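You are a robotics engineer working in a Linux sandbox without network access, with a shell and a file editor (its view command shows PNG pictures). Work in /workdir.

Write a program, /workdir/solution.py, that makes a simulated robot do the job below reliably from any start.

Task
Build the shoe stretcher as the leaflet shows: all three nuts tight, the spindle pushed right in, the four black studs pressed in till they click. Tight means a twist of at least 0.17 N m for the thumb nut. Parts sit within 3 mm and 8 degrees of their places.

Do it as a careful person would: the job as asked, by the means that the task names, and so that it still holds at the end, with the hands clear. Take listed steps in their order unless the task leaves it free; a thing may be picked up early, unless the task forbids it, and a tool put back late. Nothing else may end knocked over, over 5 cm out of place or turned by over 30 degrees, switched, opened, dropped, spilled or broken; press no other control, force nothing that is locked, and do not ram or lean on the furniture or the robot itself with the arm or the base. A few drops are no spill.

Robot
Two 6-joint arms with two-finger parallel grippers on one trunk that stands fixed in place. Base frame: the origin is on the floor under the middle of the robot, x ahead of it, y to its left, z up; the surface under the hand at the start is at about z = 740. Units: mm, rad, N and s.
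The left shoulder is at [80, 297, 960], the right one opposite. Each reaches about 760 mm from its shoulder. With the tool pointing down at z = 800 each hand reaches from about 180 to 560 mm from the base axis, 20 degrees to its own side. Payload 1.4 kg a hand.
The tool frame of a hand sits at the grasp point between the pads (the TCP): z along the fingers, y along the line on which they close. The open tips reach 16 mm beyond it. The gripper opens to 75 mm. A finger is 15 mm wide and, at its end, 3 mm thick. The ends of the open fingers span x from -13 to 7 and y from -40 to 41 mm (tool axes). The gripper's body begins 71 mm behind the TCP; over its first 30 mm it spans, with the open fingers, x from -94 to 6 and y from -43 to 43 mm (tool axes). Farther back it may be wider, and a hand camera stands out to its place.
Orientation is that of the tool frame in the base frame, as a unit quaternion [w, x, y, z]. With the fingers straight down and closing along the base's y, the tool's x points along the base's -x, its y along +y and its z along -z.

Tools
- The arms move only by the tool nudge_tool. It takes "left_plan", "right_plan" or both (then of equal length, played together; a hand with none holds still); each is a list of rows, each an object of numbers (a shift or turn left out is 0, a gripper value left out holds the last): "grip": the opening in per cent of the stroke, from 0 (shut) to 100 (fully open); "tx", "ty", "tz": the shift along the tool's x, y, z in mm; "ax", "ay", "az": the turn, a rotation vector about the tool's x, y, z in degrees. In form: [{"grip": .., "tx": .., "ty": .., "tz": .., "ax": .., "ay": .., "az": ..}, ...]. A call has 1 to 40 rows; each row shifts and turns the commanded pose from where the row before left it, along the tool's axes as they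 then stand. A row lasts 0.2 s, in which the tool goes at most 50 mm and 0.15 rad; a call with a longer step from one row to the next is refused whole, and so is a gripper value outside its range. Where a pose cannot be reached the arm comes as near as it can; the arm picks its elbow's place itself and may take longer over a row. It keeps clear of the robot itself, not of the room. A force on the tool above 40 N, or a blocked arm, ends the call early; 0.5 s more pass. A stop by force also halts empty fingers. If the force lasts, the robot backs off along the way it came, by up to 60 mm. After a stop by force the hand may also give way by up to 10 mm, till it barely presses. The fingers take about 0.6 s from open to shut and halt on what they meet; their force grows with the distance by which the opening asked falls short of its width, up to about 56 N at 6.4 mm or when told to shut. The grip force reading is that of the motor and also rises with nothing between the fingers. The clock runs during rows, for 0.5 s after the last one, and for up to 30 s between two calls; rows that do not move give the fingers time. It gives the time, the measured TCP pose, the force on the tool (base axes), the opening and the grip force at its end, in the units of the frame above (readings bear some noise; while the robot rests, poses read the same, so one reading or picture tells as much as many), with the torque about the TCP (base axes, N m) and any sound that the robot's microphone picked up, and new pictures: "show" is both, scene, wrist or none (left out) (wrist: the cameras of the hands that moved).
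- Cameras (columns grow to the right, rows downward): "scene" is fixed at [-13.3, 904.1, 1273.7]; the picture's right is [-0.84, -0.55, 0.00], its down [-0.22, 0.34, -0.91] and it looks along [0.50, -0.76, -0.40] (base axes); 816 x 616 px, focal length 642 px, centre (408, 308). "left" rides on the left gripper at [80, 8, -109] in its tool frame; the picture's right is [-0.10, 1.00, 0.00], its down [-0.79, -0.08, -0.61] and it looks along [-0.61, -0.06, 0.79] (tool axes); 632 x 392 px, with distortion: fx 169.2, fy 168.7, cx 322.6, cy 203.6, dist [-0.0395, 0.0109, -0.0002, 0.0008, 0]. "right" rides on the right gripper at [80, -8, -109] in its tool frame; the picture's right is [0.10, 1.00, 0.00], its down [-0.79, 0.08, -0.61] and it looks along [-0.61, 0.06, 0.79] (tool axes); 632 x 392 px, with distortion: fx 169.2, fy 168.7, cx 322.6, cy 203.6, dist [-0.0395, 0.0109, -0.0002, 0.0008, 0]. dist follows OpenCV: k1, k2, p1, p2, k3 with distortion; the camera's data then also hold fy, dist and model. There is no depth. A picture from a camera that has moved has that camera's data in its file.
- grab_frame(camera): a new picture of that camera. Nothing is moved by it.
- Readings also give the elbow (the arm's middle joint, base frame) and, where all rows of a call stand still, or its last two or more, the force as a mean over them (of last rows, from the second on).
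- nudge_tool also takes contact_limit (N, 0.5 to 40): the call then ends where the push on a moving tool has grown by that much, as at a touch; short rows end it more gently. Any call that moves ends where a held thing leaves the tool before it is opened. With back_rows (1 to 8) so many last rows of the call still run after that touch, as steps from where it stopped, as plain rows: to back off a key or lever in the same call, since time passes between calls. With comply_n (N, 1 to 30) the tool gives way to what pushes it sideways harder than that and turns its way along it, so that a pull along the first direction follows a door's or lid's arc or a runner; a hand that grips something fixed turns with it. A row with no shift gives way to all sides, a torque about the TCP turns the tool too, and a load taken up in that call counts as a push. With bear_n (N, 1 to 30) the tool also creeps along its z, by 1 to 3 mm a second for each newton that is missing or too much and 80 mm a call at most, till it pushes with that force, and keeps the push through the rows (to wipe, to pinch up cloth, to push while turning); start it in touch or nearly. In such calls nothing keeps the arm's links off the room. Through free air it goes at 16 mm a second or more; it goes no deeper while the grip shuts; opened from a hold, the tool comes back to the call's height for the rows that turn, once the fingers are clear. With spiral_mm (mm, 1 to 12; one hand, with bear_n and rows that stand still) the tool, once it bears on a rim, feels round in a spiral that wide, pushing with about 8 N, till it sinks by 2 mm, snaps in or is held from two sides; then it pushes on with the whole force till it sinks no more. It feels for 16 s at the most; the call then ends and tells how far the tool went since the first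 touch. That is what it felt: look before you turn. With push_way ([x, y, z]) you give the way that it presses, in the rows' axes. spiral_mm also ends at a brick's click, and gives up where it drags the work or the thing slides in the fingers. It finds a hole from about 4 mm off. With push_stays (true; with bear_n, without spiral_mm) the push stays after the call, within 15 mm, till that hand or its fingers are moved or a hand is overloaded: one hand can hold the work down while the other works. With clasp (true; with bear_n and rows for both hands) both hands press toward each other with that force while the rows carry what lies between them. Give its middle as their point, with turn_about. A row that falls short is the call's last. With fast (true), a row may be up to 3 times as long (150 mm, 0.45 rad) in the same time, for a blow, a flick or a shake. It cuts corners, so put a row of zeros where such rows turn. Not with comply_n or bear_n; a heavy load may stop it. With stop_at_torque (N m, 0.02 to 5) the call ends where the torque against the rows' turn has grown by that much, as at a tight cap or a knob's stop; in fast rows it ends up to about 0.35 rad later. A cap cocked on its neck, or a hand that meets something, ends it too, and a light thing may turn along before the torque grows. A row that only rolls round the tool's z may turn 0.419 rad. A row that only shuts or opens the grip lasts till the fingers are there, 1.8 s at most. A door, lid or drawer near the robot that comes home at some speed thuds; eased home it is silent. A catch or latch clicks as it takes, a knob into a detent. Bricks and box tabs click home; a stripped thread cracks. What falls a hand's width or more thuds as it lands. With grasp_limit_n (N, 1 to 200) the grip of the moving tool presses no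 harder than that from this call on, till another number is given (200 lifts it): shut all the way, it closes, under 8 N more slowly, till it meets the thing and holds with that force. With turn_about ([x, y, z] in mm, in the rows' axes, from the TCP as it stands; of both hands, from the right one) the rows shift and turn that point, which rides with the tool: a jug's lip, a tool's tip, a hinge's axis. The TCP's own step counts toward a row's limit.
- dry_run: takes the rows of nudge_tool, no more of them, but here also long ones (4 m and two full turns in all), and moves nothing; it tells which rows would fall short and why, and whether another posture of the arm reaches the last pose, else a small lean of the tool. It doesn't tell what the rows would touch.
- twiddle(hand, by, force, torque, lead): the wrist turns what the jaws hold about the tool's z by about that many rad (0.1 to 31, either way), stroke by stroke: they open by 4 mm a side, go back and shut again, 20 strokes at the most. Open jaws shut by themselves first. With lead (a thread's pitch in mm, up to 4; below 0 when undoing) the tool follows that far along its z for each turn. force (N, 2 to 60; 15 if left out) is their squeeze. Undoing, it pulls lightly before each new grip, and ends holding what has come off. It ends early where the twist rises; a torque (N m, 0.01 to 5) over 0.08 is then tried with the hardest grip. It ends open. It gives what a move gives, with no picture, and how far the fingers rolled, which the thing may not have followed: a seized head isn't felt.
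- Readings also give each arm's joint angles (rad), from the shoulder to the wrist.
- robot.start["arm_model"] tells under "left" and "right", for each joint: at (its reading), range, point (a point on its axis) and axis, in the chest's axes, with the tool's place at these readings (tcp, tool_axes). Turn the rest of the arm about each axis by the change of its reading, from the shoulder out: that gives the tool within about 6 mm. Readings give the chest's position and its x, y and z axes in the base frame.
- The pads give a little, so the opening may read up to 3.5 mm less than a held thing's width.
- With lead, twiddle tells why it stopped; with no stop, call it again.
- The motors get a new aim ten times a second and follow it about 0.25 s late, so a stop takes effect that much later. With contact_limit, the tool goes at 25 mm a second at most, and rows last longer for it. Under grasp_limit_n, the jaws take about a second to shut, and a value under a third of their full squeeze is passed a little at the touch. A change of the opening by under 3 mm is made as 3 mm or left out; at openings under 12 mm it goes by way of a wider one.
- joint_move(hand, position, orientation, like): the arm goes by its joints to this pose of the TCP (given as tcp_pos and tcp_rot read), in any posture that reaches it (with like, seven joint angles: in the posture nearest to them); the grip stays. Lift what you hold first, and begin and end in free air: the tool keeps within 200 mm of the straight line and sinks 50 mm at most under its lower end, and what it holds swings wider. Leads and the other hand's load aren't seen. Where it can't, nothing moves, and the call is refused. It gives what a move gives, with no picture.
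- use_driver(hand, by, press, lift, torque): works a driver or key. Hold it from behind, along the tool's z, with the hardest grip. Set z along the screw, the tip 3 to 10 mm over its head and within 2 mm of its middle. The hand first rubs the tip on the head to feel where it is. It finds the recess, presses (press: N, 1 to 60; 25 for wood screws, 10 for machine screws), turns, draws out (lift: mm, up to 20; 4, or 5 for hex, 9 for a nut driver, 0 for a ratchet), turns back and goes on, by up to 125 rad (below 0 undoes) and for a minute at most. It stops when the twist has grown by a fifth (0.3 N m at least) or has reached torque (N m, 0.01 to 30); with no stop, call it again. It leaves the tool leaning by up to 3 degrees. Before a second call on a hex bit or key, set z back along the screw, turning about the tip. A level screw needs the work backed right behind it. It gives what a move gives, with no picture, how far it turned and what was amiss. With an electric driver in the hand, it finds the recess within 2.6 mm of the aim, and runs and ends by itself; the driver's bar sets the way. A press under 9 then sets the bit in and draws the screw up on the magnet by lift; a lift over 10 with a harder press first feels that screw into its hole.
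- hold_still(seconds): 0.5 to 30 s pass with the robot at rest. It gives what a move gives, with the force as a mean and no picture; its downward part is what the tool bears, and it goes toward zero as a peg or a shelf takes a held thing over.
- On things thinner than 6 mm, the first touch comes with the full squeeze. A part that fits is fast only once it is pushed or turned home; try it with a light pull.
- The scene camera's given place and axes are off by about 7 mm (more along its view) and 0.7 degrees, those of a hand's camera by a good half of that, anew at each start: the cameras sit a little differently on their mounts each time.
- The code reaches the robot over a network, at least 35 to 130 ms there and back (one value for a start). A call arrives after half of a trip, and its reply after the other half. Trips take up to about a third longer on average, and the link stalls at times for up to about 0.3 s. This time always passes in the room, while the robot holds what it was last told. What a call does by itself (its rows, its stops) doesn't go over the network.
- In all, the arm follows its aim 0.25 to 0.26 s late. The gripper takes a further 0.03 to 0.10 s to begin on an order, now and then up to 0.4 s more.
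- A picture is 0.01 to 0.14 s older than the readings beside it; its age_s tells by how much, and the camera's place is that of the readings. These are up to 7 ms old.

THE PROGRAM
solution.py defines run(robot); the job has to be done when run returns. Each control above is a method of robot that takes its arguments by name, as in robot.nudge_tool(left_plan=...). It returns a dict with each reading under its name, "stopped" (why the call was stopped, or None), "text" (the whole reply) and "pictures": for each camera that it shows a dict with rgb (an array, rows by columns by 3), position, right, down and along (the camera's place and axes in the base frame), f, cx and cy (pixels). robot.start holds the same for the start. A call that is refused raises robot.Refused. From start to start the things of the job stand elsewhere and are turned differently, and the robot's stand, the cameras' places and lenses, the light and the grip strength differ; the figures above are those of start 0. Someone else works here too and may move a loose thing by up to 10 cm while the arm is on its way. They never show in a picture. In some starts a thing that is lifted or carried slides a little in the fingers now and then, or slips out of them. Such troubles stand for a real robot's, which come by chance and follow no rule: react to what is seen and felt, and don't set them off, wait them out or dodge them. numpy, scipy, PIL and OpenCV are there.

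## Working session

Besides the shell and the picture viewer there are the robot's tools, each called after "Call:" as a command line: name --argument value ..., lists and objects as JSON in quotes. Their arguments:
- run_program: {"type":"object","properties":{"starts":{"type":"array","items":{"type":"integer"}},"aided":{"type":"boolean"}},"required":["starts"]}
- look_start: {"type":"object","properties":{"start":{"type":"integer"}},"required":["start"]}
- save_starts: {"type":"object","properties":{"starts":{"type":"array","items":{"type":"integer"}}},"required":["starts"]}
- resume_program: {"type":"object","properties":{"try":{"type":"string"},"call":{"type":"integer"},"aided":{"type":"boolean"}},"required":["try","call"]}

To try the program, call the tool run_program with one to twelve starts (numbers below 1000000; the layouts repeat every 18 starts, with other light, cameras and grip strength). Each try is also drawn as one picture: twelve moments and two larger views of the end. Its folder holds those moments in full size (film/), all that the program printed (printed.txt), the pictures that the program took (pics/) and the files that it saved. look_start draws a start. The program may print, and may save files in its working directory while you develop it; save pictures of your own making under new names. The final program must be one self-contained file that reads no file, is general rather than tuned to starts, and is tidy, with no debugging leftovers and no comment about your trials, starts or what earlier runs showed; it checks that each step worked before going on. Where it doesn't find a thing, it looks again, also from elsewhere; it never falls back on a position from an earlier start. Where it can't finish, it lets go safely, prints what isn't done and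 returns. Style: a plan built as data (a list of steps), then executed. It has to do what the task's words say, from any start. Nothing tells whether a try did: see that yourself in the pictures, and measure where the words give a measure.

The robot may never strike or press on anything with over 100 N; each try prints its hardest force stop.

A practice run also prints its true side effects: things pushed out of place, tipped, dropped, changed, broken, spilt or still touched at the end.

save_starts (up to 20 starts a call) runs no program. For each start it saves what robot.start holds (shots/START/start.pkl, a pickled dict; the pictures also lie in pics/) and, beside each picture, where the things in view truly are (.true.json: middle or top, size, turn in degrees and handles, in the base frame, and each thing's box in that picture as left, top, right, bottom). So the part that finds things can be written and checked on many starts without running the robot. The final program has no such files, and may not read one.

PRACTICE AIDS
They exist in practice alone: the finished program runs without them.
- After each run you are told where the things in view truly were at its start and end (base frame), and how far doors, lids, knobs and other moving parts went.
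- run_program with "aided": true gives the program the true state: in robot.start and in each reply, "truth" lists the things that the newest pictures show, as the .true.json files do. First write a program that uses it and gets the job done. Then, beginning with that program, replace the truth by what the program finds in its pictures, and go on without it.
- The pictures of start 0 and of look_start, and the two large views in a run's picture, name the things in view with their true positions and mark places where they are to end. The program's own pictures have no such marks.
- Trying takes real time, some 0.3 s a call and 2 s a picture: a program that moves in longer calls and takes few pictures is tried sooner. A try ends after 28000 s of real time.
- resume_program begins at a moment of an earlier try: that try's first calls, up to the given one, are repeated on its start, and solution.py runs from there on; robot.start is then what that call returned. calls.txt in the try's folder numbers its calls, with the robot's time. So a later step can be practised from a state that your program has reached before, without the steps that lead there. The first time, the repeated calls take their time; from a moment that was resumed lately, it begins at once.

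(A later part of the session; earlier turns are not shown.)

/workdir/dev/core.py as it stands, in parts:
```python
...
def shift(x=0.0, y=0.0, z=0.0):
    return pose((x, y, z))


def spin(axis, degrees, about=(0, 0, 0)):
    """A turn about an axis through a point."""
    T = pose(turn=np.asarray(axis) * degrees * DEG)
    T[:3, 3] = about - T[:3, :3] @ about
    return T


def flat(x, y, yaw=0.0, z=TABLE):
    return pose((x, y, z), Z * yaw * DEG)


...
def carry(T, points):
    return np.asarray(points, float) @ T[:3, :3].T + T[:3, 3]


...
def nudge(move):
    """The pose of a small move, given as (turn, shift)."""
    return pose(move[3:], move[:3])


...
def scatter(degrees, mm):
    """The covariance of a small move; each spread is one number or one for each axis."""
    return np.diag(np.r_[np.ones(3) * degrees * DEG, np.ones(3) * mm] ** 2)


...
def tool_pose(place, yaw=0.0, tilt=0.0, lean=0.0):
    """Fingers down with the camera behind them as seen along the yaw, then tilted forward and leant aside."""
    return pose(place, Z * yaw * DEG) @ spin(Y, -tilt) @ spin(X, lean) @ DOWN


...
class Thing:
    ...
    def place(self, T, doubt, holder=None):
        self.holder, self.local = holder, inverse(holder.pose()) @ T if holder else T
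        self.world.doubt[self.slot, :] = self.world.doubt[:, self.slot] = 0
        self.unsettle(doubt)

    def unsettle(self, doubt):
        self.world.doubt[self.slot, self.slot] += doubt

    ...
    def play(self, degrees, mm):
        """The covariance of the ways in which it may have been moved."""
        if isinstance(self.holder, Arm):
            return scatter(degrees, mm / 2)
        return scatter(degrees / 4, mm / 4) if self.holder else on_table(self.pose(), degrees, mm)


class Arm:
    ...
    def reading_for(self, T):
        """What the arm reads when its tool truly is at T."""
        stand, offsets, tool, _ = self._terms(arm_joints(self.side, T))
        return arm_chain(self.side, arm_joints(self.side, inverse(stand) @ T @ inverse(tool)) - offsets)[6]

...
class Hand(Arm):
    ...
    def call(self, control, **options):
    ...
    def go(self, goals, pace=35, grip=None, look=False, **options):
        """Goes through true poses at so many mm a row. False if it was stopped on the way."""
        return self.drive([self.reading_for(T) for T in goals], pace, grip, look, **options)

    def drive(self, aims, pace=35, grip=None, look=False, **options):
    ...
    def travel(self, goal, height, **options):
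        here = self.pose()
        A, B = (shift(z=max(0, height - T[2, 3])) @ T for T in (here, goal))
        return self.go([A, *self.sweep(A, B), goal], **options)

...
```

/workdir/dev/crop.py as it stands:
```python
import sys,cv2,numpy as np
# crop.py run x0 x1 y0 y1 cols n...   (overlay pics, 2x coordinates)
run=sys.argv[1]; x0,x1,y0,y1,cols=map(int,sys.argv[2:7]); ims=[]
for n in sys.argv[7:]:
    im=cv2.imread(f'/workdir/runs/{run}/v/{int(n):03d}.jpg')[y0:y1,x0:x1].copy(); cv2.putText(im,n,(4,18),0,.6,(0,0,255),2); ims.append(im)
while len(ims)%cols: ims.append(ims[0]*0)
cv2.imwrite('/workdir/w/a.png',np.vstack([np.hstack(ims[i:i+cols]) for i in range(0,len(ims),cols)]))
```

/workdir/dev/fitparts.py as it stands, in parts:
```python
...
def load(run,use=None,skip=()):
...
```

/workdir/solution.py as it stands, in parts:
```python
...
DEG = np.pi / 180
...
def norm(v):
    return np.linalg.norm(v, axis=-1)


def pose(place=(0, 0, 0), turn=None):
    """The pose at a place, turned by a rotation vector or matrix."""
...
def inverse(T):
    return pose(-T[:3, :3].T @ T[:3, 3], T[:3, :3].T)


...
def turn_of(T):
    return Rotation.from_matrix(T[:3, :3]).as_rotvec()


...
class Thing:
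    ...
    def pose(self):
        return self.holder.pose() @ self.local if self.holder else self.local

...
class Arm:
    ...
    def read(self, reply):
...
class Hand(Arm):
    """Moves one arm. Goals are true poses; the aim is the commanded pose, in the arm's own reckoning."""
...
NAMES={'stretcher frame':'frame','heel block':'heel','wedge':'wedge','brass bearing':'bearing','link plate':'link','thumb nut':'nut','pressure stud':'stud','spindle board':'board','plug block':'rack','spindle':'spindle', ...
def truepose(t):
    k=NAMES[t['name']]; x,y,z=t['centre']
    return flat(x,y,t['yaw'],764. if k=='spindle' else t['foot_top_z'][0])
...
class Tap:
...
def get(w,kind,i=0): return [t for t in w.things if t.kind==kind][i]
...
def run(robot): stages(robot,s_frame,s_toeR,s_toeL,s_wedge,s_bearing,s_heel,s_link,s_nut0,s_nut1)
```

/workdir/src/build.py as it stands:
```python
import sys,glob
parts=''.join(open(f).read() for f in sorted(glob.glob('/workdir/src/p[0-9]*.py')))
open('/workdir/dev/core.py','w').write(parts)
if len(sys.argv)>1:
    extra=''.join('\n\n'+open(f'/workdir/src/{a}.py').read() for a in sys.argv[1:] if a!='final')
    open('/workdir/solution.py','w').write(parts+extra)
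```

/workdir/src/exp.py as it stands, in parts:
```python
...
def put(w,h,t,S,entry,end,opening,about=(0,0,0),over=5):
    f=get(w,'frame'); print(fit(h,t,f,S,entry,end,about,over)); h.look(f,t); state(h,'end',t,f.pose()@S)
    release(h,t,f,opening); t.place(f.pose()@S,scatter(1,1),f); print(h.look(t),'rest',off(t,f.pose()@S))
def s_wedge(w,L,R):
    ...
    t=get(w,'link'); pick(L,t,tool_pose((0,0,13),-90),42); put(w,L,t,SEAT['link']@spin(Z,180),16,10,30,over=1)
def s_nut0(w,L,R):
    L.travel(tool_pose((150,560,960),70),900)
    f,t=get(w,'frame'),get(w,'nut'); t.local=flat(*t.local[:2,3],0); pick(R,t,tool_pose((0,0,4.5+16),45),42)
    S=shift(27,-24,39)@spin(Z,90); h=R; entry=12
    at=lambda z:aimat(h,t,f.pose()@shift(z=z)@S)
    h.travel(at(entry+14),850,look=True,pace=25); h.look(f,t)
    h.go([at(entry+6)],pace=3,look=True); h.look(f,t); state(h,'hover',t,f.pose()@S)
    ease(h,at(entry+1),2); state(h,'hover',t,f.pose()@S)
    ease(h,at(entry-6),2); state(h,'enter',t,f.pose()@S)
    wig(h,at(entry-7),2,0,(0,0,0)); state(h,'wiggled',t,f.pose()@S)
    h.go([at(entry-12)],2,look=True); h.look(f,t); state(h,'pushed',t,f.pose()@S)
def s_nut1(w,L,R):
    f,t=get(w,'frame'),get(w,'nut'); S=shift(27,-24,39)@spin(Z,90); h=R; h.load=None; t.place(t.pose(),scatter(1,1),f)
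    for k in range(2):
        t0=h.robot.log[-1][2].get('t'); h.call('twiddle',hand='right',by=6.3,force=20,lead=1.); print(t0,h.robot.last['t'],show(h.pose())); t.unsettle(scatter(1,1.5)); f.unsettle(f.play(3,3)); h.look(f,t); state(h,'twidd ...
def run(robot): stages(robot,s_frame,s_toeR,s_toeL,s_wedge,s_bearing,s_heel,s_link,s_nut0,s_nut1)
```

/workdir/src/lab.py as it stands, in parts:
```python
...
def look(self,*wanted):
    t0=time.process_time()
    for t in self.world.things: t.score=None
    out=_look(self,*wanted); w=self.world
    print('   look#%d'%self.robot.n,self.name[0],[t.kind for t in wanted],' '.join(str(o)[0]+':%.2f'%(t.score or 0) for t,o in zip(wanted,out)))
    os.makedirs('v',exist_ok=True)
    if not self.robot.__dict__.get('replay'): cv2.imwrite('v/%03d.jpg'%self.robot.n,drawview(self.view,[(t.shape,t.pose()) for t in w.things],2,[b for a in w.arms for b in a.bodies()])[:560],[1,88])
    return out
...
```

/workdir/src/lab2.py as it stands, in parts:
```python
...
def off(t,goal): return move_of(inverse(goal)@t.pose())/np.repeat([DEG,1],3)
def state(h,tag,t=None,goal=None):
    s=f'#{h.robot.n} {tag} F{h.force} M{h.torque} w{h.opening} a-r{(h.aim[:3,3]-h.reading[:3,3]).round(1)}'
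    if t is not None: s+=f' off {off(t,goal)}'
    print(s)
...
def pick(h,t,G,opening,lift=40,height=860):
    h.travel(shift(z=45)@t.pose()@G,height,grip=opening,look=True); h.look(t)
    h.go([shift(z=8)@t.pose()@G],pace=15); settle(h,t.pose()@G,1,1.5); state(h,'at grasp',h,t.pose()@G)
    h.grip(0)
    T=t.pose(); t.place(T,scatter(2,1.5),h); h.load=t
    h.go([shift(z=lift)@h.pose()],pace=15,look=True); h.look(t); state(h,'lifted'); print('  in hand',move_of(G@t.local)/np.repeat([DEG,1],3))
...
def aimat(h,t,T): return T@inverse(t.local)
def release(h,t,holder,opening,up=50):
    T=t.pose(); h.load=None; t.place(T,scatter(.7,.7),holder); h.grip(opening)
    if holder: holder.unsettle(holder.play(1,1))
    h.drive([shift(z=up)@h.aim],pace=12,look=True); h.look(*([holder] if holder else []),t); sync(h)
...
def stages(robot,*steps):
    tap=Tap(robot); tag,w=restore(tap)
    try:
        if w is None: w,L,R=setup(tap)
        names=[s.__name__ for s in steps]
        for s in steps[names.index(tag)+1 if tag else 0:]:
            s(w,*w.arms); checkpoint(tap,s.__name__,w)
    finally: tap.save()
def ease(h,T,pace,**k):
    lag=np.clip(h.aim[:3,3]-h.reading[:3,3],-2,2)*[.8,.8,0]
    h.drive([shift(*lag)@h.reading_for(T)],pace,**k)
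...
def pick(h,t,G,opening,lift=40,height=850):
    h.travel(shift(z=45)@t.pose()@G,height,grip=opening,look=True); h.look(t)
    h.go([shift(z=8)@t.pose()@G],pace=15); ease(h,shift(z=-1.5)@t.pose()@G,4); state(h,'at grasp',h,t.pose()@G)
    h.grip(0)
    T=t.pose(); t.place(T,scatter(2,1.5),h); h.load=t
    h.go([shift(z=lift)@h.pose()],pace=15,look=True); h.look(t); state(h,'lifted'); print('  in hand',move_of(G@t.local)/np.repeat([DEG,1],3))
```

```bash
cd /workdir; grep -v "look#" runs/013_start2/printed.txt | cut -c1-200 | sed 's/ M\[[^]]*\]//' | head -64
```

```text
#101 at grasp F[ 0.6 -0.4 -0.8] w44.9 a-r[-1.2  0.4 -0.8] off [-0.36  0.01  0.04 -0.97 -0.12  0.73]
#103 lifted F[-0.5 -1.1 -1.6] w23.2 a-r[ 1.8 -0.5  2. ]
  in hand [-0.45 -0.1   0.25  0.19 -0.17  1.14]
#105 hover F[ 2.5 -2.1 -0.4] w23.2 a-r[-0.9 -0.4  3. ] off [-0.25  0.53  0.09 -0.74  0.58 38.2 ]
#106 hover F[ 1.8 -1.9  1. ] w22.9 a-r[ 0.  -1.4  2.1] off [-0.16  0.44  0.09 -1.44 -0.82 34.9 ]
#107 enter F[-0.4  0.9  2.1] w22.9 a-r[ 0.6 -2.1 -4.5] off [-0.16  0.6   0.09 -1.34 -0.61 34.41]
#108 wiggled F[ 0.2 -1.   3.1] w22.9 a-r[-0.2 -1.3 -5.2] off [ 0.16  0.28 -0.08 -1.41  0.3  34.63]
#109 wiggled F[-2.1  5.1  2.2] w22.9 a-r[ 0.1 -0.7 -4.7] off [ 0.16  0.44 -0.24 -0.9   0.   34.32]
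#110 wiggled F[-1.8  1.9  1. ] w22.9 a-r[-0.8 -0.5 -4.9] off [ 0.16  0.28 -0.08 -0.58  0.92 34.26]
#111 wiggled F[-1.5  4.   0.9] w22.9 a-r[-1.3 -0.4 -4.7] off [ 0.48  0.28 -0.16 -0.49  1.64 34.01]
False
#112 end F[-1.5  4.   0.9] w22.9 a-r[-1.3 -0.4 -4.7] off [ 0.51  0.36 -0.15  0.3   1.47 34.34]
[False] rest [-0. -0. -0. -0.  0.  0.]
=== checkpoint s_wedge call 116
#119 at grasp F[0.3 0.1 0.6] w44.9 a-r[ 0.5  1.3 -1.8] off [ 0.29 -0.14  0.28  0.74  0.71 -0.23]
#121 lifted F[ 1.7 -0.8 -1.9] w19.4 a-r[ 1.9 -1.6  3.9]
  in hand [-0.15  0.18 -0.03 -1.92 -0.17 -1.11]
#123 hover F[ 1.3  0.5 -0.6] w19.4 a-r[-0.8 -0.7 -0.8] off [ 0.3   0.35  0.37  0.2  -0.96 37.66]
#124 hover F[-0.3 -0.1  0.2] w19.4 a-r[-1.1 -0.1 -0.7] off [ 0.23  0.42  0.21 -0.76 -0.32 32.76]
#125 enter F[ 1.7 -0.7 -0.4] w19.4 a-r[-1.1 -0.2 -1.3] off [ 0.23  0.42  0.21 -0.13 -0.04 26.35]
#126 down F[-0.7  1.2 -1.1] w19.4 a-r[-0.1 -0.6  0.3] off [ 0.4   0.26  0.21  0.42  0.15 12.14]
#127 down F[ 1.   0.1 -0.2] w19.4 a-r[-0.1 -0.6 -0.2] off [ 0.4   0.26  0.21  0.42  0.16 12.24]
True
#128 end F[ 1.   0.1 -0.2] w19.4 a-r[-0.1 -0.6 -0.2] off [ 0.43  0.42  0.13  0.24  0.45 12.48]
[False] rest [-0.  0. -0.  0.  0.  0.]
=== checkpoint s_bearing call 132
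#135 at grasp F[-0.4  0.   0.3] w55.4 a-r[-1.  -0.  -2.4] off [ 0.28 -0.28  0.13  0.44 -0.06 -0.89]
#137 lifted F[ 1.4  0.  -2.1] w35.4 a-r[1.5 0.4 1.3]
  in hand [ 0.02  0.18  0.19 -0.32  1.24 -0.45]
#139 hover F[ 0.1 -0.1  0.4] w35.4 a-r[-0.5  0.2 -3. ] off [ 0.58 -0.21  0.38  0.12  0.84 55.16]
#140 hover F[-0.3  0.2  0.9] w35.4 a-r[-0.1 -0.4 -2.6] off [ 0.34 -0.1  -0.09 -0.44 -0.19 49.53]
#141 enter F[-0.6 -0.1  0. ] w35.4 a-r[-0.8  0.3 -1.8] off [ 0.32 -0.1  -0.21  0.71  0.92 41.82]
#142 down F[0.9 0.6 0.5] w35.4 a-r[-1.2  0.7 -4.8] off [ 0.43 -0.22 -0.22  0.89  1.39 32.64]
#143 wiggled F[ 1.3 -1.2  2.3] w35.4 a-r[-1.5  0.6 -5.1] off [ 0.31 -0.11  0.01  0.74  1.72 32.73]
#144 wiggled F[ 0.4 -1.   1.4] w35.4 a-r[-0.9  0.7 -4.9] off [ 0.43 -0.1  -0.22  0.84  1.18 32.63]
#145 wiggled F[0.  0.5 1.5] w35.4 a-r[-0.9  0.8 -5.1] off [-0.03 -0.22 -0.45  1.02  0.95 32.68]
#146 wiggled F[ 0.2 -1.1 -1.7] w35.4 a-r[ 0.3  0.  -1.2] off [ 0.19  0.23 -0.22 -0.05 -0.12 28.83]
#147 down F[-1.  -0.1  0.3] w35.4 a-r[-0.5  0.  -3.8] off [ 0.08  0.23 -0.11 -0.05  0.56 18.56]
#148 wiggled F[-1.1  1.2 -0.1] w35.4 a-r[ 0.3  0.6 -1. ] off [ 0.19  0.23  0.    0.51 -0.16 14.57]
#149 down F[ 0.9 -0.8 -0.7] w35.4 a-r[-0.1  0.5 -2.8] off [0.3  0.12 0.   0.45 0.35 3.33]
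#150 down F[-0.2  0.3  2.3] w35.4 a-r[ 0.   1.  -4.1] off [ 0.3   0.12  0.    1.01  0.17 -0.96]
True
#151 end F[-0.2  0.3  2.3] w35.4 a-r[ 0.   1.  -4.1] off [ 3.96 -1.07  1.04  0.68  0.54  1.56]
[True] rest [-0.14  0.18 -0.13  0.49 -0.51  0.27]
=== checkpoint s_heel call 155
#158 at grasp F[ 0.7 -0.3  0.3] w42.3 a-r[-1.6  1.3 -3.7] off [-0.17 -0.22 -0.35 -0.25  0.35 -2.19]
#160 lifted F[ 0.5 -0.1 -0.6] w22.9 a-r[ 0.6 -0.6  4. ]
  in hand [-0.03  0.41 -0.21  0.01 -0.23 -1.63]
#162 hover F[ 0.4 -0.4 -0.1] w22.9 a-r[-0.8 -0.9 -1.1] off [-0.46 -0.01  0.3   1.15 -0.92 23.26]
#163 hover F[-4.6  4.5 -0.8] w22.9 a-r[-1.7 -1.8 -0.8] off [-0.   -0.01  0.41  1.07 -1.1  17.74]
#164 enter F[ 0.5  0.6 -0.1] w22.9 a-r[-1.3 -0.5 -2.3] off [-0.11 -0.02 -0.05 -1.    0.04 12.24]
#165 down F[-1.3  1.6 -0.1] w22.9 a-r[-0.5 -0.6 -1. ] off [-0.11 -0.02  0.06  0.62 -0.54  9.95]
True
#166 end F[-1.3  1.6 -0.1] w22.9 a-r[-0.5 -0.6 -1. ] off [-0.21  0.05 -0.12 -0.22  0.17 10.08]
[True] rest [-0.15 -0.01 -0.15 -0.18  0.11  0.03]
=== checkpoint s_link call 170
#174 at grasp F[-0.3 -0.9  1.5] w42.3 a-r[-1.2  0.7 -2.4] off [ 0.23 -0.07  0.32 -0.54 -0.64 -0.89]
#176 lifted F[-0.1  0.7 -1.5] w21.5 a-r[1.3 0.7 1.4]
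  in hand [-0.17  0.81  0.21  0.24  0.59 -1.33]
#178 hover F[-0.9 -1.1  0.2] w21.5 a-r[-1.3 -1.2 -1.1] off [-0.13  0.31 -0.33  1.19  0.91 19.  ]
#179 hover F[1.  0.9 0.3] w21.5 a-r[-1.6 -1.  -2.3] off [-0.08  0.2  -0.31  0.38  0.08 15.26]
#180 enter F[ 0.8  0.4 -0.6] w21.5 a-r[-0.8 -1.2 -2. ] off [ 0.08  0.13 -0.18 -0.51  0.46  8.  ]
#181 wiggled F[ 0.1  0.  -1.5] w21.5 a-r[ 0.  -0.4  0.4] off [ 0.17 -0.08 -0.28  0.    0.49  4.58]
#182 pushed F[0.1 0.7 2.5] w21.5 a-r[-0.3 -0.7 -4.1] off [-0.01  0.02 -0.27  0.25  0.7   4.25]
```

```bash
cd /workdir; python - <<'EOF'
import pickle
L=pickle.load(open('runs/013_start2/log.pkl','rb'))
for i in (182,183): r=L[i-97][2]; print(L[i-97][0]); print('\n'.join(l for l in r['text'].split('\n') if not l.startswith(('left','chest'))))
for t in L[182-97][2]['truth']: print(t)
EOF
tail -5 runs/013_start2/calls.txt; ls runs/013_start2/film; python dev/crop.py 013_start2 400 900 100 500 3 105 112 114 178 182 184
```

```text
nudge_tool
t: 319.6
right_tcp_pos: [292.3, -28.9, 807.1]
right_tcp_rot: [0.014, -0.357, 0.934, 0.003]
right_force: [0.1, 0.7, 2.5]
right_ft_torque: [-0.01, 0.18, -0.03]
right_gripper_width: 21.5
right_gripper_force: 54.3
right_joint angles: [0.85, 0.627, 0.0, 1.703, 0.784, 1.578, 0.119]
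right_elbow: [175.1, -168.1, 1174.2]
right joints allow a turn about the tool's z of: [1.92, -2.269]
twiddle
t: 374.8
right_tcp_pos: [294.9, -28.7, 821.6]
right_tcp_rot: [0.011, -0.065, 0.998, 0.002]
right_force: [0.1, 0.1, 0.6]
right_mean force: [0.06, 0.24, -0.07]
right_ft_torque: [-0.02, 0.01, -0.01]
right_gripper_width: 0.0
right_gripper_force: 0.1
right_joint angles: [0.787, 0.579, 0.0, 1.717, 0.824, 1.581, 0.656]
right_elbow: [176.0, -183.1, 1181.1]
fingers rolled: 1.571
strokes: 2
stopped: the grip shut on nothing
{'name': 'stretcher frame', 'centre': [319.0, -5.0, 766.0], 'size': [216.0, 61.0, 51.0], 'yaw': -90.0, 'tilt': 0, 'foot_top_z': [740.0, 792.0]}
{'name': 'left toe block', 'centre': [341.0, -86.0, 763.0], 'size': [132.0, 41.0, 37.0], 'yaw': -91.0, 'tilt': 0, 'foot_top_z': [744.0, 781.0]}
{'name': 'right toe block', 'centre': [297.0, -85.0, 762.0], 'size': [132.0, 41.0, 37.0], 'yaw': -90.0, 'tilt': 0, 'foot_top_z': [744.0, 781.0]}
{'name': 'brass bearing', 'centre': [319.0, -32.0, 759.0], 'size': [22.0, 20.0, 30.0], 'yaw': 90.0, 'tilt': 0, 'foot_top_z': [744.0, 775.0]}
{'name': 'wedge', 'centre': [314.0, -78.0, 788.0], 'size': [27.0, 24.0, 40.0], 'yaw': -91.0, 'tilt': 58, 'foot_top_z': [766.0, 810.0]}
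{'name': 'heel block', 'centre': [319.0, 86.0, 761.0], 'size': [36.0, 50.0, 34.0], 'yaw': -90.0, 'tilt': 0, 'foot_top_z': [744.0, 778.0]}
{'name': 'link plate', 'centre': [319.0, -33.0, 777.0], 'size': [24.0, 64.0, 4.0], 'yaw': 90.0, 'tilt': 0, 'foot_top_z': [775.0, 779.0]}
{'name': 'spindle', 'centre': [463.0, 175.0, 764.0], 'size': [240.0, 26.0, 26.0], 'yaw': -83.0, 'tilt': 9, 'foot_top_z': [749.0, 779.0]}
{'name': 'pressure stud', 'centre': [199.0, -232.0, 758.0], 'size': [16.0, 16.0, 20.0], 'yaw': -66.0, 'tilt': 0, 'foot_top_z': [748.0, 768.0]}
{'name': 'pressure stud', 'centre': [214.0, -265.0, 758.0], 'size': [16.0, 16.0, 20.0], 'yaw': -66.0, 'tilt': 0, 'foot_top_z': [748.0, 768.0]}
{'name': 'pressure stud', 'centre': [228.0, -298.0, 758.0], 'size': [16.0, 16.0, 20.0], 'yaw': -66.0, 'tilt': 0, 'foot_top_z': [748.0, 768.0]}
{'name': 'pressure stud', 'centre': [243.0, -330.0, 758.0], 'size': [16.0, 16.0, 20.0], 'yaw': -66.0, 'tilt': 0, 'foot_top_z': [748.0, 768.0]}
{'name': 'thumb nut', 'centre': [295.0, -32.0, 792.0], 'size': [23.0, 23.0, 14.0], 'yaw': -92.0, 'tilt': 0, 'foot_top_z': [785.0, 799.0]}
{'name': 'thumb nut', 'centre': [337.0, -253.0, 747.0], 'size': [23.0, 23.0, 14.0], 'yaw': -27.0, 'tilt': 0, 'foot_top_z': [740.0, 754.0]}
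{'name': 'thumb nut', 'centre': [332.0, -363.0, 747.0], 'size': [23.0, 23.0, 14.0], 'yaw': -6.0, 'tilt': 0, 'foot_top_z': [740.0, 754.0]}
{'name': 'spindle board', 'centre': [420.0, 161.0, 753.0], 'size': [240.0, 130.0, 26.0], 'yaw': -83.0, 'tilt': 0, 'foot_top_z': [740.0, 766.0]}
182 319.6 s nudge_tool
183 374.8 s twiddle
184 374.9 s grab_frame
185 377.4 s twiddle
186 377.4 s grab_frame
00_135s.png
01_143s.png
02_160s.png
03_172s.png
04_192s.png
05_203s.png
06_230s.png
07_244s.png
08_274s.png
09_288s.png
10_375s.png
11_377s.png
```

View /workdir/w/a.png

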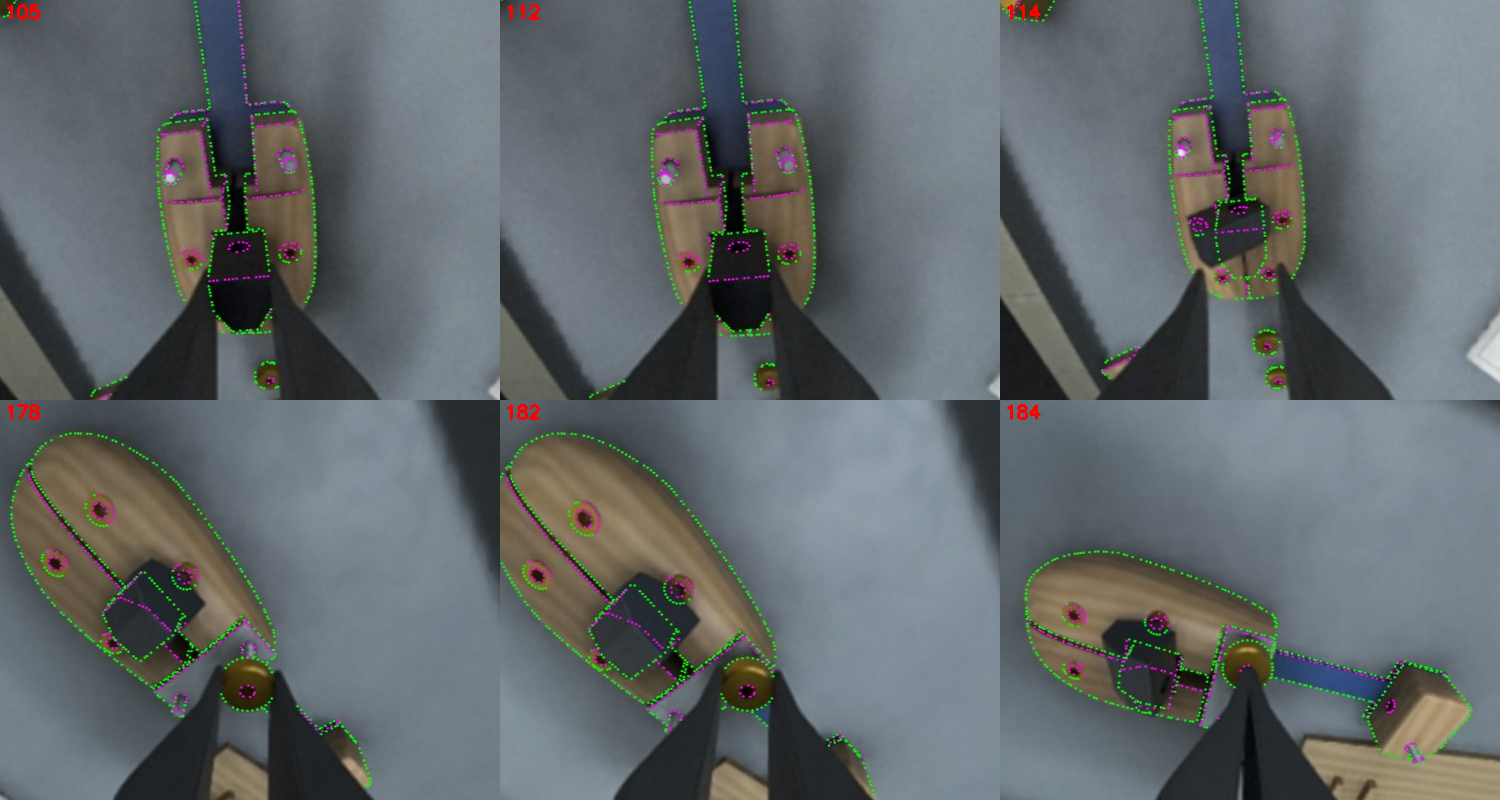

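```bash
cd /workdir; cat > dev/replay.py <<'EOF'
import pickle,sys,os,numpy as np
class Done(BaseException): pass
class Fake:
    class Refused(Exception): pass
    def __init__(s,log): s.log=log; s.start=log[0][2]; s.i=0
    def __getattr__(s,name):
        def f(**k):
            s.i+=1
            if s.i>=len(s.log): raise Done()
            assert s.log[s.i][0]==name,(s.i,name,s.log[s.i][0]); return s.log[s.i][2]
        return f
def load(*runs):
    log=[]
    for r in runs:
        r,_,n=r.partition(':'); L=pickle.load(open(f'/workdir/runs/{r}/log.pkl','rb')); log+=L[1:] if log else L
        if n: log=log[:int(n)+1]
    return log
EOF
cat > dev/t3.py <<'EOF'
from replay import *
src=open('/workdir/solution.py').read()
exec(src)
log=load('011_start2','013_start2')
def checkpoint(*a): pass
Tap.save=lambda s:None
_l=Hand.look
def lk(s,*wanted):
    s.robot.replay=1
    o=_l(s,*wanted); line=f'   @{s.robot.n}'
    for t in wanted:
        c=[u for u in s.robot.truth if NAMES.get(u['name'])==t.kind]
        if c:
            T=min((truepose(u) for u in c),key=lambda T:norm(T[:3,3]-t.pose()[:3,3])); line+=f' {t.kind} {(t.pose()[:3,3]-T[:3,3]).round(1)} rot{(turn_of(t.pose()@inverse(T))/DEG).round(1)[:2]}'
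    print(line,file=sys.stderr); return o
Hand.look=lk
os.chdir('/workdir/w')
try: run(Fake(log))
except Done: pass
EOF
export OMP_NUM_THREADS=1 OPENBLAS_NUM_THREADS=1; python dev/t3.py 2>&1 >/dev/null | head -70
```

```text
   @2
   @3
   @4 frame [ 0.1 -0.4  0. ] rot[-0.  0.]
Traceback (most recent call last):
  File "/workdir/dev/t3.py", line 18, in <module>
    try: run(Fake(log))
         ~~~^^^^^^^^^^^
  File "<string>", line 991, in run
  File "<string>", line 903, in stages
  File "<string>", line 937, in s_frame
  File "<string>", line 930, in pick
  File "/workdir/dev/t3.py", line 10, in lk
    o=_l(s,*wanted); line=f'   @{s.robot.n}'
  File "<string>", line 826, in look
  File "<string>", line 786, in look
  File "<string>", line 815, in f
  File "/workdir/dev/replay.py", line 10, in f
    assert s.log[s.i][0]==name,(s.i,name,s.log[s.i][0]); return s.log[s.i][2]
           ^^^^^^^^^^^^^^^^^^^
AssertionError: (9, 'grab_frame', 'nudge_tool')
```

```bash
cd /workdir; sed -i "s#src=open('/workdir/solution.py').read()#src=open(f'/workdir/runs/{sys.argv[1]}/solution.py').read()#; s#log=load('011_start2','013_start2')#log=load(sys.argv[1])#" dev/t3.py; export OMP_NUM_THREADS=1 OPENBLAS_NUM_THREADS=1; python dev/t3.py 011_start2 2>&1 >/dev/null | head -70;  python dev/t3.py 013_start2 2>&1 >/dev/null | head -70
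```

```text
   @2
   @3
   @4 frame [ 0.1 -0.4  0. ] rot[-0.  0.]
   @9 frame [-0.1  0.2  0.7] rot[-0.2  0.5]
   @13 frame [-0.2 -0.4  0.4] rot[-0.2  0.2]
   @15 right toe [ 0.3 -0.1  0. ] rot[-0. -0.]
   @20 right toe [ 0.1 -0.4  0.4] rot[-0.2 -0.1]
   @21 frame [-0.2 -0.2  0.3] rot[-0.3  0.1] right toe [0.1 0.5 0.5] rot[0.2 0.1]
   @24 frame [-0.4 -0.1  0.3] rot[-0.2  0.1] right toe [-0.2  0.4  0.9] rot[0.1 0.2]
   @29 frame [-0.3 -0.1  0.3] rot[-0.2  0.1] right toe [-0.1  1.2  0.7] rot[0.1 0.1]
   @34 frame [-0.5 -0.1  0.3] rot[-0.2  0.1] right toe [ 0.1  0.7 -0.1] rot[0.  0.1]
   @39 frame [-0.3 -0.2  0.2] rot[-0.2  0.1] right toe [ 0.5  0.6 -0.7] rot[-0.  0.]
   @41 frame [-0.7 -0.   0.3] rot[-0.2  0.1] right toe [ 0.1  0.9 -0.5] rot[-0.1 -0.2]
   @43 left toe [ 0.3 -0.2 -0. ] rot[ 0. -0.]
   @49 left toe [ 0.3 -0.8  0.4] rot[-0.2  0.3]
   @50 frame [-0.2 -0.5  0.4] rot[-0.1  0.1] left toe [0.6 0.5 0.8] rot[0.2 0.2]
   @60 frame [ 0.1 -0.9  0.5] rot[-0.1  0. ] left toe [ 1.3 -0.5  1.2] rot[0.  0.4]
   @69 frame [ 0.1 -1.1  0.5] rot[-0.1  0. ] left toe [ 0.2 -0.8  0.6] rot[-0.   0.6]
   @79 frame [ 0.  -0.9  0.5] rot[-0.1  0. ] left toe [ 0.2 -0.1  0.5] rot[-0.2  0.6]
   @84 frame [ 0.1 -0.8  0.5] rot[-0.1  0. ] left toe [ 1.  -0.2  1.1] rot[0.3 0.2]
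   @89 frame [ 0.1 -0.7  0.5] rot[-0.1  0. ] left toe [0.5 0.3 0.6] rot[0.2 0.3]
   @94 frame [ 0.1 -0.8  0.5] rot[-0.1 -0. ] left toe [0.4 0.  1.1] rot[0.2 0.4]
   @96 frame [-0.4 -0.5  0.5] rot[-0.1 -0. ] left toe [0.9 0.5 0.3] rot[ 0.  -0.2]
   @99 wedge [-0.3 -0.  -0. ] rot[ 0. -0.]
   @103 wedge [ 0.8  0.4 -0.4] rot[-0.3 -0.1]
   @104 frame [-0.4 -0.1  0.3] rot[-0.1 -0. ] wedge [-0.6 -0.4 -0.8] rot[-0.1  0.2]
   @105 frame [-0.4 -0.1  0.3] rot[-0.1 -0. ] wedge [ 0.  -0.8 -0.3] rot[0.4 0.2]
   @112 frame [-0.5 -0.   0.3] rot[-0.1 -0. ] wedge [-0.2 -0.7 -1.2] rot[ 0.2 -0.5]
   @114 frame [-0.1 -0.1  0.3] rot[-0.1 -0. ] wedge [ 7.   1.2 12.8] rot[ 0.2 -0.5]
   @116 wedge [  5.6   1.4 -21.5] rot[-0.1 -0. ]
   @117 bearing [-0.1  0.6 -0. ] rot[ 0. -0.]
   @121 bearing [ 0.   1.3 -1.2] rot[0.5 0.1]
   @122 frame [-0.1  0.   0.3] rot[-0.1 -0. ] bearing [-0.  -0.4 -0.9] rot[-0.3  0.2]
   @123 frame [-0.3  0.2  0.3] rot[-0.1  0. ] bearing [-0.5 -0.5 -2. ] rot[-0.5  0.3]
   @128 frame [-0.2  0.3  0.3] rot[-0.1  0. ] bearing [ 0.2 -0.4 -1.2] rot[-0.5  0.4]
   @130 frame [-0.8  0.   0.3] rot[-0.1  0. ] bearing [-1.5  0.3 12.8] rot[-0.5  0.4]
   @132 bearing [-0.6 -0.   0.4] rot[-0.1  0. ]
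   @133 heel [ 0.8  0.4 -0. ] rot[-0. -0.]
   @137 heel [0.4 0.6 0.1] rot[-0.1  0.2]
   @138 frame [-0.7 -0.3  0.3] rot[-0.1  0. ] heel [ 0.5 -0.1 -0.5] rot[-0.3 -0.3]
   @139 frame [-0.7 -0.4  0.3] rot[-0.1  0. ] heel [ 0.5 -0.3 -0.7] rot[-0.3 -0.5]
   @151 frame [ 0.1 -0.5  0.3] rot[-0.1  0. ] heel [ 1.  -0.1  1.6] rot[-1.2 -3.9]
   @153 frame [ 0.6 -0.1  0.3] rot[-0.1  0. ] heel [0.9 0.3 1.4] rot[-1.  -3.9]
   @155 heel [0.1 0.5 0.3] rot[0.  0.2]
   @156 link [-0.3  0.   0.2] rot[ 0.  -0.1]
   @160 link [-0.2  0.7  0.3] rot[0.2 0.4]
   @161 frame [ 0.2 -0.3  0.3] rot[-0.1  0. ] link [ 0.1 -0.  -0.1] rot[-0.1 -0.4]
   @162 frame [ 0.1 -0.6  0.3] rot[-0.1  0. ] link [-0.  -0.3 -0.3] rot[-0.1 -0.4]
   @166 frame [ 0.5 -0.2  0.3] rot[-0.1  0. ] link [ 0.3  0.7 -0.6] rot[-0.2 -0.2]
   @168 frame [ 0.4 -0.6  0.3] rot[-0.1  0. ] link [-1.7  0.5  7.2] rot[ 0.2 -0. ]
   @170 link [0.2 0.3 0.3] rot[-0.1 -0.1]
   @172 nut [-0.4  0.1 -0. ] rot[-0.  0.]
   @176 nut [ 0.3  0.3 -0.1] rot[0.5 1.1]
   @177 frame [ 0.2 -0.6  0.3] rot[-0.1  0. ] nut [ 0.6  1.  -1.1] rot[-0.   0.3]
   @178 frame [ 0.3 -0.4  0.3] rot[-0.1  0. ] nut [ 0.5  0.7 -1.7] rot[0.1 0.5]
   @182 frame [ 0.4 -0.4  0.3] rot[-0.1  0. ] nut [ 0.6  0.4 -1.4] rot[-0.1  0.1]
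   @184 frame [ 0.8 -0.7  0.3] rot[-0.1  0. ] nut [ 1.6 -0.2 -1.8] rot[-0.3 -0.1]
   @186 frame [ 0.7 -0.7  0.3] rot[-0.1  0. ] nut [ 1.7 -0.1 -2. ] rot[-0.5  0. ]
```

```bash
cd /workdir; cat >> src/lab2.py <<'EOF'
PECKS=[(r*np.cos(2.4*k),r*np.sin(2.4*k),r*.8*np.sin(1.7*k)) for k in range(20) for r in [.55*np.sqrt(k)]]
def fit(h,t,f,S,entry,end,about=(0,0,0),over=5):
    k=0
    at=lambda z:aimat(h,t,f.pose()@shift(*PECKS[k][:2],z)@S@spin(Z,PECKS[k][2],about)); H=lambda:off(t,f.pose()@S)[5]
    h.travel(at(entry+16),850,look=True,pace=30); h.look(f,t)
    h.go([at(entry+5)],pace=4,look=True); h.look(f,t); state(h,'hover',t,f.pose()@S)
    aim=entry-7; ease(h,at(aim),3); state(h,'enter',t,f.pose()@S)
    while k<19:
        z=H()
        if z<end+2 and aim<=end-over: return True
        if z>aim+4.5 and z>end+2:
            k+=1; aim=z-7; h.go([at(z+6),at(z+3),at(aim)],pace=4); state(h,'peck%d'%k,t,f.pose()@S)
        else:
            k=0; aim=max(z-16,end-over); h.go([at(aim)],pace=5); state(h,'down',t,f.pose()@S)
def turnrows(deg,down=0):
    n=int(np.ceil(abs(deg)/23)); return [{'az':deg/n,'tz':down/n}]*n
def raw(h,rows,**k):
    for r in rows: h.aim=h.aim@nudge(np.array([r.get(a,0) for a in ("ax", "ay", "az", "tx", "ty", "tz")])*np.repeat([DEG,1],3))
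    h.call('nudge_tool',**{h.name+'_plan':rows},**k)
def truth(h,name): return [(t['centre'],t['yaw']) for t in h.robot.truth if t['name']==name]
EOF
python - <<'EOF'
s=open('/workdir/src/exp.py').read()
s=s.replace("    release(h,t,f,opening); t.place(f.pose()@S,scatter(1,1),f); print(h.look(t),'rest',off(t,f.pose()@S))","    release(h,t,f,opening); t.place(f.pose()@S,scatter(1,1),f)")
s=s.replace("; h.look(f,t); state(h,'end',t,f.pose()@S)","")
s=s[:s.index('def s_nut0(')]+'''
def s_nut0(w,L,R):
    L.travel(tool_pose((150,560,960),70),900)
    f,t=get(w,'frame'),get(w,'nut'); t.local=flat(*t.local[:2,3],0); pick(R,t,tool_pose((0,0,4.5+16),45),42)
    print(fit(R,t,f,shift(27,-24,39)@spin(Z,90),12,5,over=2))
def s_nut1(w,L,R):
    f,t=get(w,'frame'),get(w,'nut'); S=shift(27,-24,39); h=R; h.load=None; t.place(t.pose(),scatter(1,1),f)
    raw(h,turnrows(86),grasp_limit_n=15); state(h,'first')
    for k in range(9):
        raw(h,[{'grip':42}]+turnrows(-180),show='wrist'); t.unsettle(scatter(.3,.5)); f.unsettle(f.play(2,2)); h.look(f,t)
        want=carry(t.pose(),(0,0,20.5)); print('   centre',want-h.pose()[:3,3],truth(h,'thumb nut')[0],truth(h,'stretcher frame'))
        h.drive([h.reading_for(tool_pose(want,139))],pace=5)
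        raw(h,[{'grip':0}]+turnrows(180,.5)); state(h,'turned %.1f %.1f'%(h.robot.last['t'],turn_of(inverse(h.reading)@h.aim)[2]/DEG),t,f.pose()@S)
def run(robot): stages(robot,s_frame,s_toeR,s_toeL,s_wedge,s_bearing,s_heel,s_link,s_nut0,s_nut1)
'''
open('/workdir/src/exp.py','w').write(s)
EOF
cd src; python build.py lab lab2 exp
```

```text
(no output)
```

Call:
resume_program --try "011_start2" --call 97 --aided true

```text
start 2: the program ran to its end; ended at 357 s after 105 calls; force stops 0; side effects: st nut is still touched; picture: runs/014_start2/film.png
truly, at the start (base frame, mm): stretcher frame middle [317.0, -83.0, 766.0], turned -145.0 degrees; left toe block middle [466.0, -279.0, 758.0], turned -94.0 degrees; right toe block middle [398.0, -293.0, 758.0], turned -94.0 degrees; brass bearing middle [231.0, 43.0, 755.0], turned -143.0 degrees; wedge middle [252.0, 250.0, 760.0], turned 16.0 degrees; heel block middle [307.0, 354.0, 757.0], turned -64.0 degrees; link plate middle [412.0, 89.0, 760.0], turned 7.0 degrees; spindle middle [463.0, 175.0, 764.0], turned -83.0 degrees; pressure stud middle [199.0, -232.0, 758.0], turned -66.0 degrees; pressure stud middle [214.0, -265.0, 758.0], turned -66.0 degrees; pressure stud middle [228.0, -298.0, 758.0], turned -66.0 degrees; pressure stud middle [243.0, -330.0, 758.0], turned -66.0 degrees; thumb nut middle [329.0, -205.0, 747.0], turned -92.0 degrees; thumb nut middle [337.0, -253.0, 747.0], turned -27.0 degrees; thumb nut middle [332.0, -363.0, 747.0], turned -6.0 degrees; plug block middle [221.0, -281.0, 747.0], turned -66.0 degrees
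truly, at the end (base frame, mm): stretcher frame middle [318.0, -6.0, 766.0], turned -90.0 degrees; left toe block middle [340.0, -86.0, 762.0], turned -90.0 degrees; right toe block middle [296.0, -86.0, 762.0], turned -90.0 degrees; brass bearing middle [318.0, -33.0, 759.0], turned 90.0 degrees; wedge middle [319.0, -77.0, 764.0], turned -90.0 degrees; heel block middle [318.0, 85.0, 761.0], turned -90.0 degrees; link plate middle [318.0, -33.0, 777.0], turned 90.0 degrees; spindle middle [463.0, 175.0, 764.0], turned -83.0 degrees; pressure stud middle [199.0, -232.0, 758.0], turned -66.0 degrees; pressure stud middle [214.0, -265.0, 758.0], turned -66.0 degrees; pressure stud middle [228.0, -298.0, 758.0], turned -66.0 degrees; pressure stud middle [243.0, -330.0, 758.0], turned -66.0 degrees; thumb nut middle [294.0, -33.0, 787.0], turned 10.0 degrees; thumb nut middle [337.0, -253.0, 747.0], turned -27.0 degrees; thumb nut middle [332.0, -363.0, 747.0], turned -6.0 degrees; spindle board middle [420.0, 161.0, 753.0], turned -83.0 degrees
0 call 174
#175 first F[-0.5 -1.5  1.3] M[0.02 0.06 0.07] w22.0 a-r[-4.1 -0.  -0.9]
   look#176 r ['frame', 'nut'] T:0.71 T:0.88
   centre [ 1.62 -1.15  3.72] ([295.0, -32.0, 792.0], -178.0) [([320.0, -5.0, 766.0], -90.0)]
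#178 turned 301.5 0.0 F[3.  1.6 0.5] M[-0.03  0.14  0.05] w22.0 a-r[-2.2 -2.4  2.5] off [ 0.21 -0.37 89.76  0.22  0.1   4.99]
   look#179 r ['frame', 'nut'] T:0.68 T:0.92
   centre [-2.12  2.18  2.11] ([295.0, -32.0, 791.0], 3.0) [([319.0, -6.0, 766.0], -90.0)]
#181 turned 308.4 0.0 F[ 1.9  1.2 -0.1] M[ 0.01 -0.07  0.04] w22.0 a-r[-3.1 -1.7  2.4] off [ 0.19 -0.46 89.77  0.17  0.02  4.77]
   look#182 r ['frame', 'nut'] T:0.69 T:0.89
   centre [-0.14  0.99  2.45] ([295.0, -32.0, 791.0], -176.0) [([319.0, -6.0, 766.0], -90.0)]
#184 turned 315.6 0.1 F[-0.5  0.2  0. ] M[0.   0.01 0.1 ] w22.0 a-r[-1.8 -2.4  3.8] off [ 0.18 -0.48 89.79  0.25  0.17  4.51]
   look#185 r ['frame', 'nut'] T:0.71 T:0.89
   centre [-0.56  0.77  3.4 ] ([295.0, -33.0, 790.0], 5.0) [([319.0, -6.0, 766.0], -90.0)]
#187 turned 322.3 -0.1 F[3.3 2.1 0.3] M[-0.03  0.13  0.07] w22.0 a-r[-2.  -2.7  3.3] off [ 0.2  -0.54 89.79  0.33  0.25  4.25]
   look#188 r ['frame', 'nut'] T:0.68 T:0.90
   centre [-0.45  1.5   2.5 ] ([295.0, -33.0, 790.0], -174.0) [([319.0, -6.0, 766.0], -90.0)]
#190 turned 329.2 -0.0 F[-1.2 -0.1  0.9] M[-0.09  0.05  0.  ] w22.0 a-r[-2.8 -2.   3.3] off [ 0.24 -0.6  89.8   0.38  0.29  3.85]
   look#191 r ['frame', 'nut'] T:0.68 T:0.88
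   centre [-0.19  0.98  3.71] ([295.0, -33.0, 789.0], 6.0) [([319.0, -6.0, 766.0], -90.0)]
#193 turned 335.9 -0.1 F[2.5 2.4 0.3] M[-0.14  0.07  0.07] w22.3 a-r[-2.5 -2.1  3.6] off [ 0.28 -0.66 89.81  0.46  0.28  3.55]
   look#194 r ['frame', 'nut'] T:0.68 T:0.88
   centre [-1.15  0.96  2.98] ([294.0, -33.0, 789.0], -173.0) [([318.0, -6.0, 766.0], -90.0)]
#196 turned 342.9 0.1 F[ 1.2  2.  -0.8] M[ 0.04 -0.03  0.06] w22.3 a-r[-2.7 -1.8  3.6] off [ 0.26 -0.72 89.81  0.43  0.4   3.03]
   look#197 r ['frame', 'nut'] T:0.69 T:0.91
   centre [-0.27  0.92  3.97] ([294.0, -33.0, 788.0], 8.0) [([318.0, -6.0, 766.0], -90.0)]
#199 turned 350.3 0.2 F[3.5 3.7 0.6] M[-0.07  0.14  0.09] w22.3 a-r[-2.  -2.9  3. ] off [ 0.23 -0.78 89.83  0.55  0.48  2.73]
   look#200 r ['frame', 'nut'] T:0.69 T:0.90
   centre [-0.36  1.03  3.91] ([294.0, -33.0, 788.0], -171.0) [([318.0, -6.0, 766.0], -90.0)]
#202 turned 357.2 0.1 F[2.2 2.7 0.4] M[-0.15 -0.04  0.02] w22.3 a-r[-3.3 -1.8  4.5] off [ 0.2  -0.92 89.85  0.57  0.59  2.35]
=== checkpoint s_nut1 call 202
```

```bash
cd /workdir; grep -v "look#\|lifted\|in hand\|at grasp" runs/014_start2/printed.txt | cut -c1-200 | sed 's/ M\[[^]]*\]//' | head -54
```

```text
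#105 hover F[1.  0.3 0.7] w22.9 a-r[-1.   0.8 -1.9] off [-0.21 -0.01  0.3   0.69  1.47 42.55]
#106 enter F[ 2.6 -3.9  4.3] w22.9 a-r[-1.6 -0.2 -5.8] off [-0.14 -0.09  0.11 -0.71  0.6  34.84]
#107 peck1 F[ 1.6 -2.6  3.9] w22.9 a-r[-0.9  0.7 -6.7] off [-0.06 -0.17  0.26  0.54  1.16 34.56]
#108 peck2 F[ 0.8 -1.9  3.8] w22.9 a-r[-1.  -0.5 -7.2] off [ 0.1   0.   -0.15 -0.27  0.21 34.77]
#109 peck3 F[0.6 0.2 3.7] w22.9 a-r[-0.9  0.3 -6.8] off [ 0.18 -0.07 -0.49  1.    1.74 34.6 ]
#110 peck4 F[ 1.4 -3.8  4.4] w22.9 a-r[-0.7  0.3 -7.3] off [ 0.26 -0.01  0.4  -0.59  0.63 34.92]
#111 peck5 F[ 2.6 -3.   5.3] w22.9 a-r[-0.9  0.4 -6.3] off [ 0.42 -0.17  0.56  1.72  0.47 34.31]
#112 peck6 F[ 0.9 -2.3  4.5] w22.9 a-r[ 0.1 -0.1 -7.3] off [ 0.18 -0.07 -0.5  -0.31  1.28 34.65]
#113 peck7 F[ 2.2 -2.6  3.7] w22.9 a-r[-1.3  0.2 -6.8] off [ 0.5  -0.06 -0.74 -0.32  0.39 34.47]
#114 peck8 F[ 2.6 -5.3  3. ] w22.9 a-r[-0.1  0.7 -7.3] off [ 0.5  -0.09  0.87  2.36  0.93 34.81]
#115 peck9 F[ 0.   0.3 -1.3] w22.9 a-r[ 0.3 -0.4  1.5] off [ 0.18 -0.09  0.39 -1.9   0.51 26.38]
#116 down F[-0.1  0.9  0. ] w22.9 a-r[ 0.2 -1.  -1.5] off [ 0.17  0.24  0.23 -1.18 -0.04 11.85]
#117 down F[-0.4  0.7 -0.8] w22.9 a-r[-0.1 -1.1 -1.9] off [ 0.17  0.24  0.23 -1.29  0.27 10.95]
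True
=== checkpoint s_wedge call 120
#127 hover F[-0.4 -0.4 -1.1] w19.4 a-r[ 0.1  0.7 -0.5] off [-0.02  0.28  0.25 -0.89 -0.15 36.42]
#128 enter F[ 0.6 -1.6  2.9] w19.4 a-r[-0.1  1.6 -5.5] off [-0.18  0.26  0.1  -1.21 -0.33 29.53]
#129 peck1 F[-2.5  4.3  2.8] w19.4 a-r[-0.6  0.4 -6.7] off [-0.1   0.18  0.26 -0.22 -0.99 29.23]
#130 peck2 F[-0.3  0.  -0.2] w19.4 a-r[-0.2 -0.5 -2. ] off [ 0.06  0.17 -0.22  0.27  0.57 24.23]
#131 down F[ 0.4 -0.2 -0.6] w19.4 a-r[-0.2 -0.2 -1.2] off [ 0.15  0.09 -0.22  0.14 -0.1  13.24]
True
=== checkpoint s_bearing call 134
#141 hover F[ 0.2 -0.6  0.6] w35.4 a-r[-0.5  1.6 -1.2] off [ 0.39 -0.3   0.01  2.6   0.19 52.45]
#142 enter F[-0.8 -0.7  3.7] w35.4 a-r[-0.   3.1 -6.6] off [ 0.41 -0.51 -0.08  1.96  0.02 45.52]
#143 peck1 F[ 0.8 -0.2  4.5] w35.4 a-r[-0.2  2.7 -7.1] off [ 0.41 -0.5   0.16  2.7   0.89 45.49]
#144 peck2 F[0.3 0.2 3.5] w35.4 a-r[-1.2  2.3 -7.2] off [ 0.42 -0.49 -0.29  2.55  0.66 45.56]
#145 peck3 F[-2.2  1.6  2.1] w35.4 a-r[-0.8  0.3 -6.5] off [-0.04 -0.15 -0.85  0.83  1.64 44.94]
#146 peck4 F[-0.6 -1.2  0.3] w35.4 a-r[-1.1  1.2 -2. ] off [ 0.2  -0.26  0.31  0.27  1.09 39.86]
#147 down F[ 1.7 -0.6 -0.2] w35.4 a-r[ 0.4  0.7 -3.1] off [ 0.43 -0.25 -0.03  0.78 -0.07 26.91]
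#148 down F[ 0.5 -0.6  1.1] w35.4 a-r[ 0.   0.7 -3.5] off [ 0.43 -0.13  0.09  0.77  0.22 14.38]
#149 down F[-0.5  0.2  0.9] w35.4 a-r[-0.4  0.8 -2.8] off [ 0.21 -0.13  0.09  0.92  0.6   1.13]
#150 down F[ 0.4 -0.6  1.2] w35.4 a-r[-0.7  1.2 -4.7] off [ 0.21 -0.13 -0.02  1.3   0.82 -0.37]
True
=== checkpoint s_heel call 153
#160 hover F[ 1.1 -0.4 -0.1] w22.9 a-r[ 1.   0.4 -0.1] off [ 0.14 -0.14 -0.09 -0.09  1.29 20.73]
#161 enter F[ 2.  -2.5 -0.1] w22.9 a-r[ 1.   0.3 -1.7] off [ 0.03 -0.13  0.01 -0.    0.1  10.61]
True
=== checkpoint s_link call 164
#172 hover F[ 0.5  1.  -0.5] w21.5 a-r[-0.8  0.4 -1.9] off [-0.36 -0.29 -0.4   0.8  -0.76 18.57]
#173 enter F[1.7 2.3 0. ] w21.5 a-r[-2.3  0.7 -1.3] off [-0.13 -0.19 -0.39  1.59 -0.42  6.33]
#174 down F[0.6 1.  0.5] w21.5 a-r[-1.6  0.2 -1.2] off [-0.02 -0.14 -0.24  1.57 -0.17  4.22]
True
=== checkpoint s_nut0 call 174
#175 first F[-0.5 -1.5  1.3] w22.0 a-r[-4.1 -0.  -0.9]
   centre [ 1.62 -1.15  3.72] ([295.0, -32.0, 792.0], -178.0) [([320.0, -5.0, 766.0], -90.0)]
#178 turned 301.5 0.0 F[3.  1.6 0.5] w22.0 a-r[-2.2 -2.4  2.5] off [ 0.21 -0.37 89.76  0.22  0.1   4.99]
   centre [-2.12  2.18  2.11] ([295.0, -32.0, 791.0], 3.0) [([319.0, -6.0, 766.0], -90.0)]
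#181 turned 308.4 0.0 F[ 1.9  1.2 -0.1] w22.0 a-r[-3.1 -1.7  2.4] off [ 0.19 -0.46 89.77  0.17  0.02  4.77]
   centre [-0.14  0.99  2.45] ([295.0, -32.0, 791.0], -176.0) [([319.0, -6.0, 766.0], -90.0)]
#184 turned 315.6 0.1 F[-0.5  0.2  0. ] w22.0 a-r[-1.8 -2.4  3.8] off [ 0.18 -0.48 89.79  0.25  0.17  4.51]
   centre [-0.56  0.77  3.4 ] ([295.0, -33.0, 790.0], 5.0) [([319.0, -6.0, 766.0], -90.0)]
#187 turned 322.3 -0.1 F[3.3 2.1 0.3] w22.0 a-r[-2.  -2.7  3.3] off [ 0.2  -0.54 89.79  0.33  0.25  4.25]
   centre [-0.45  1.5   2.5 ] ([295.0, -33.0, 790.0], -174.0) [([319.0, -6.0, 766.0], -90.0)]
#190 turned 329.2 -0.0 F[-1.2 -0.1  0.9] w22.0 a-r[-2.8 -2.   3.3] off [ 0.24 -0.6  89.8   0.38  0.29  3.85]
```

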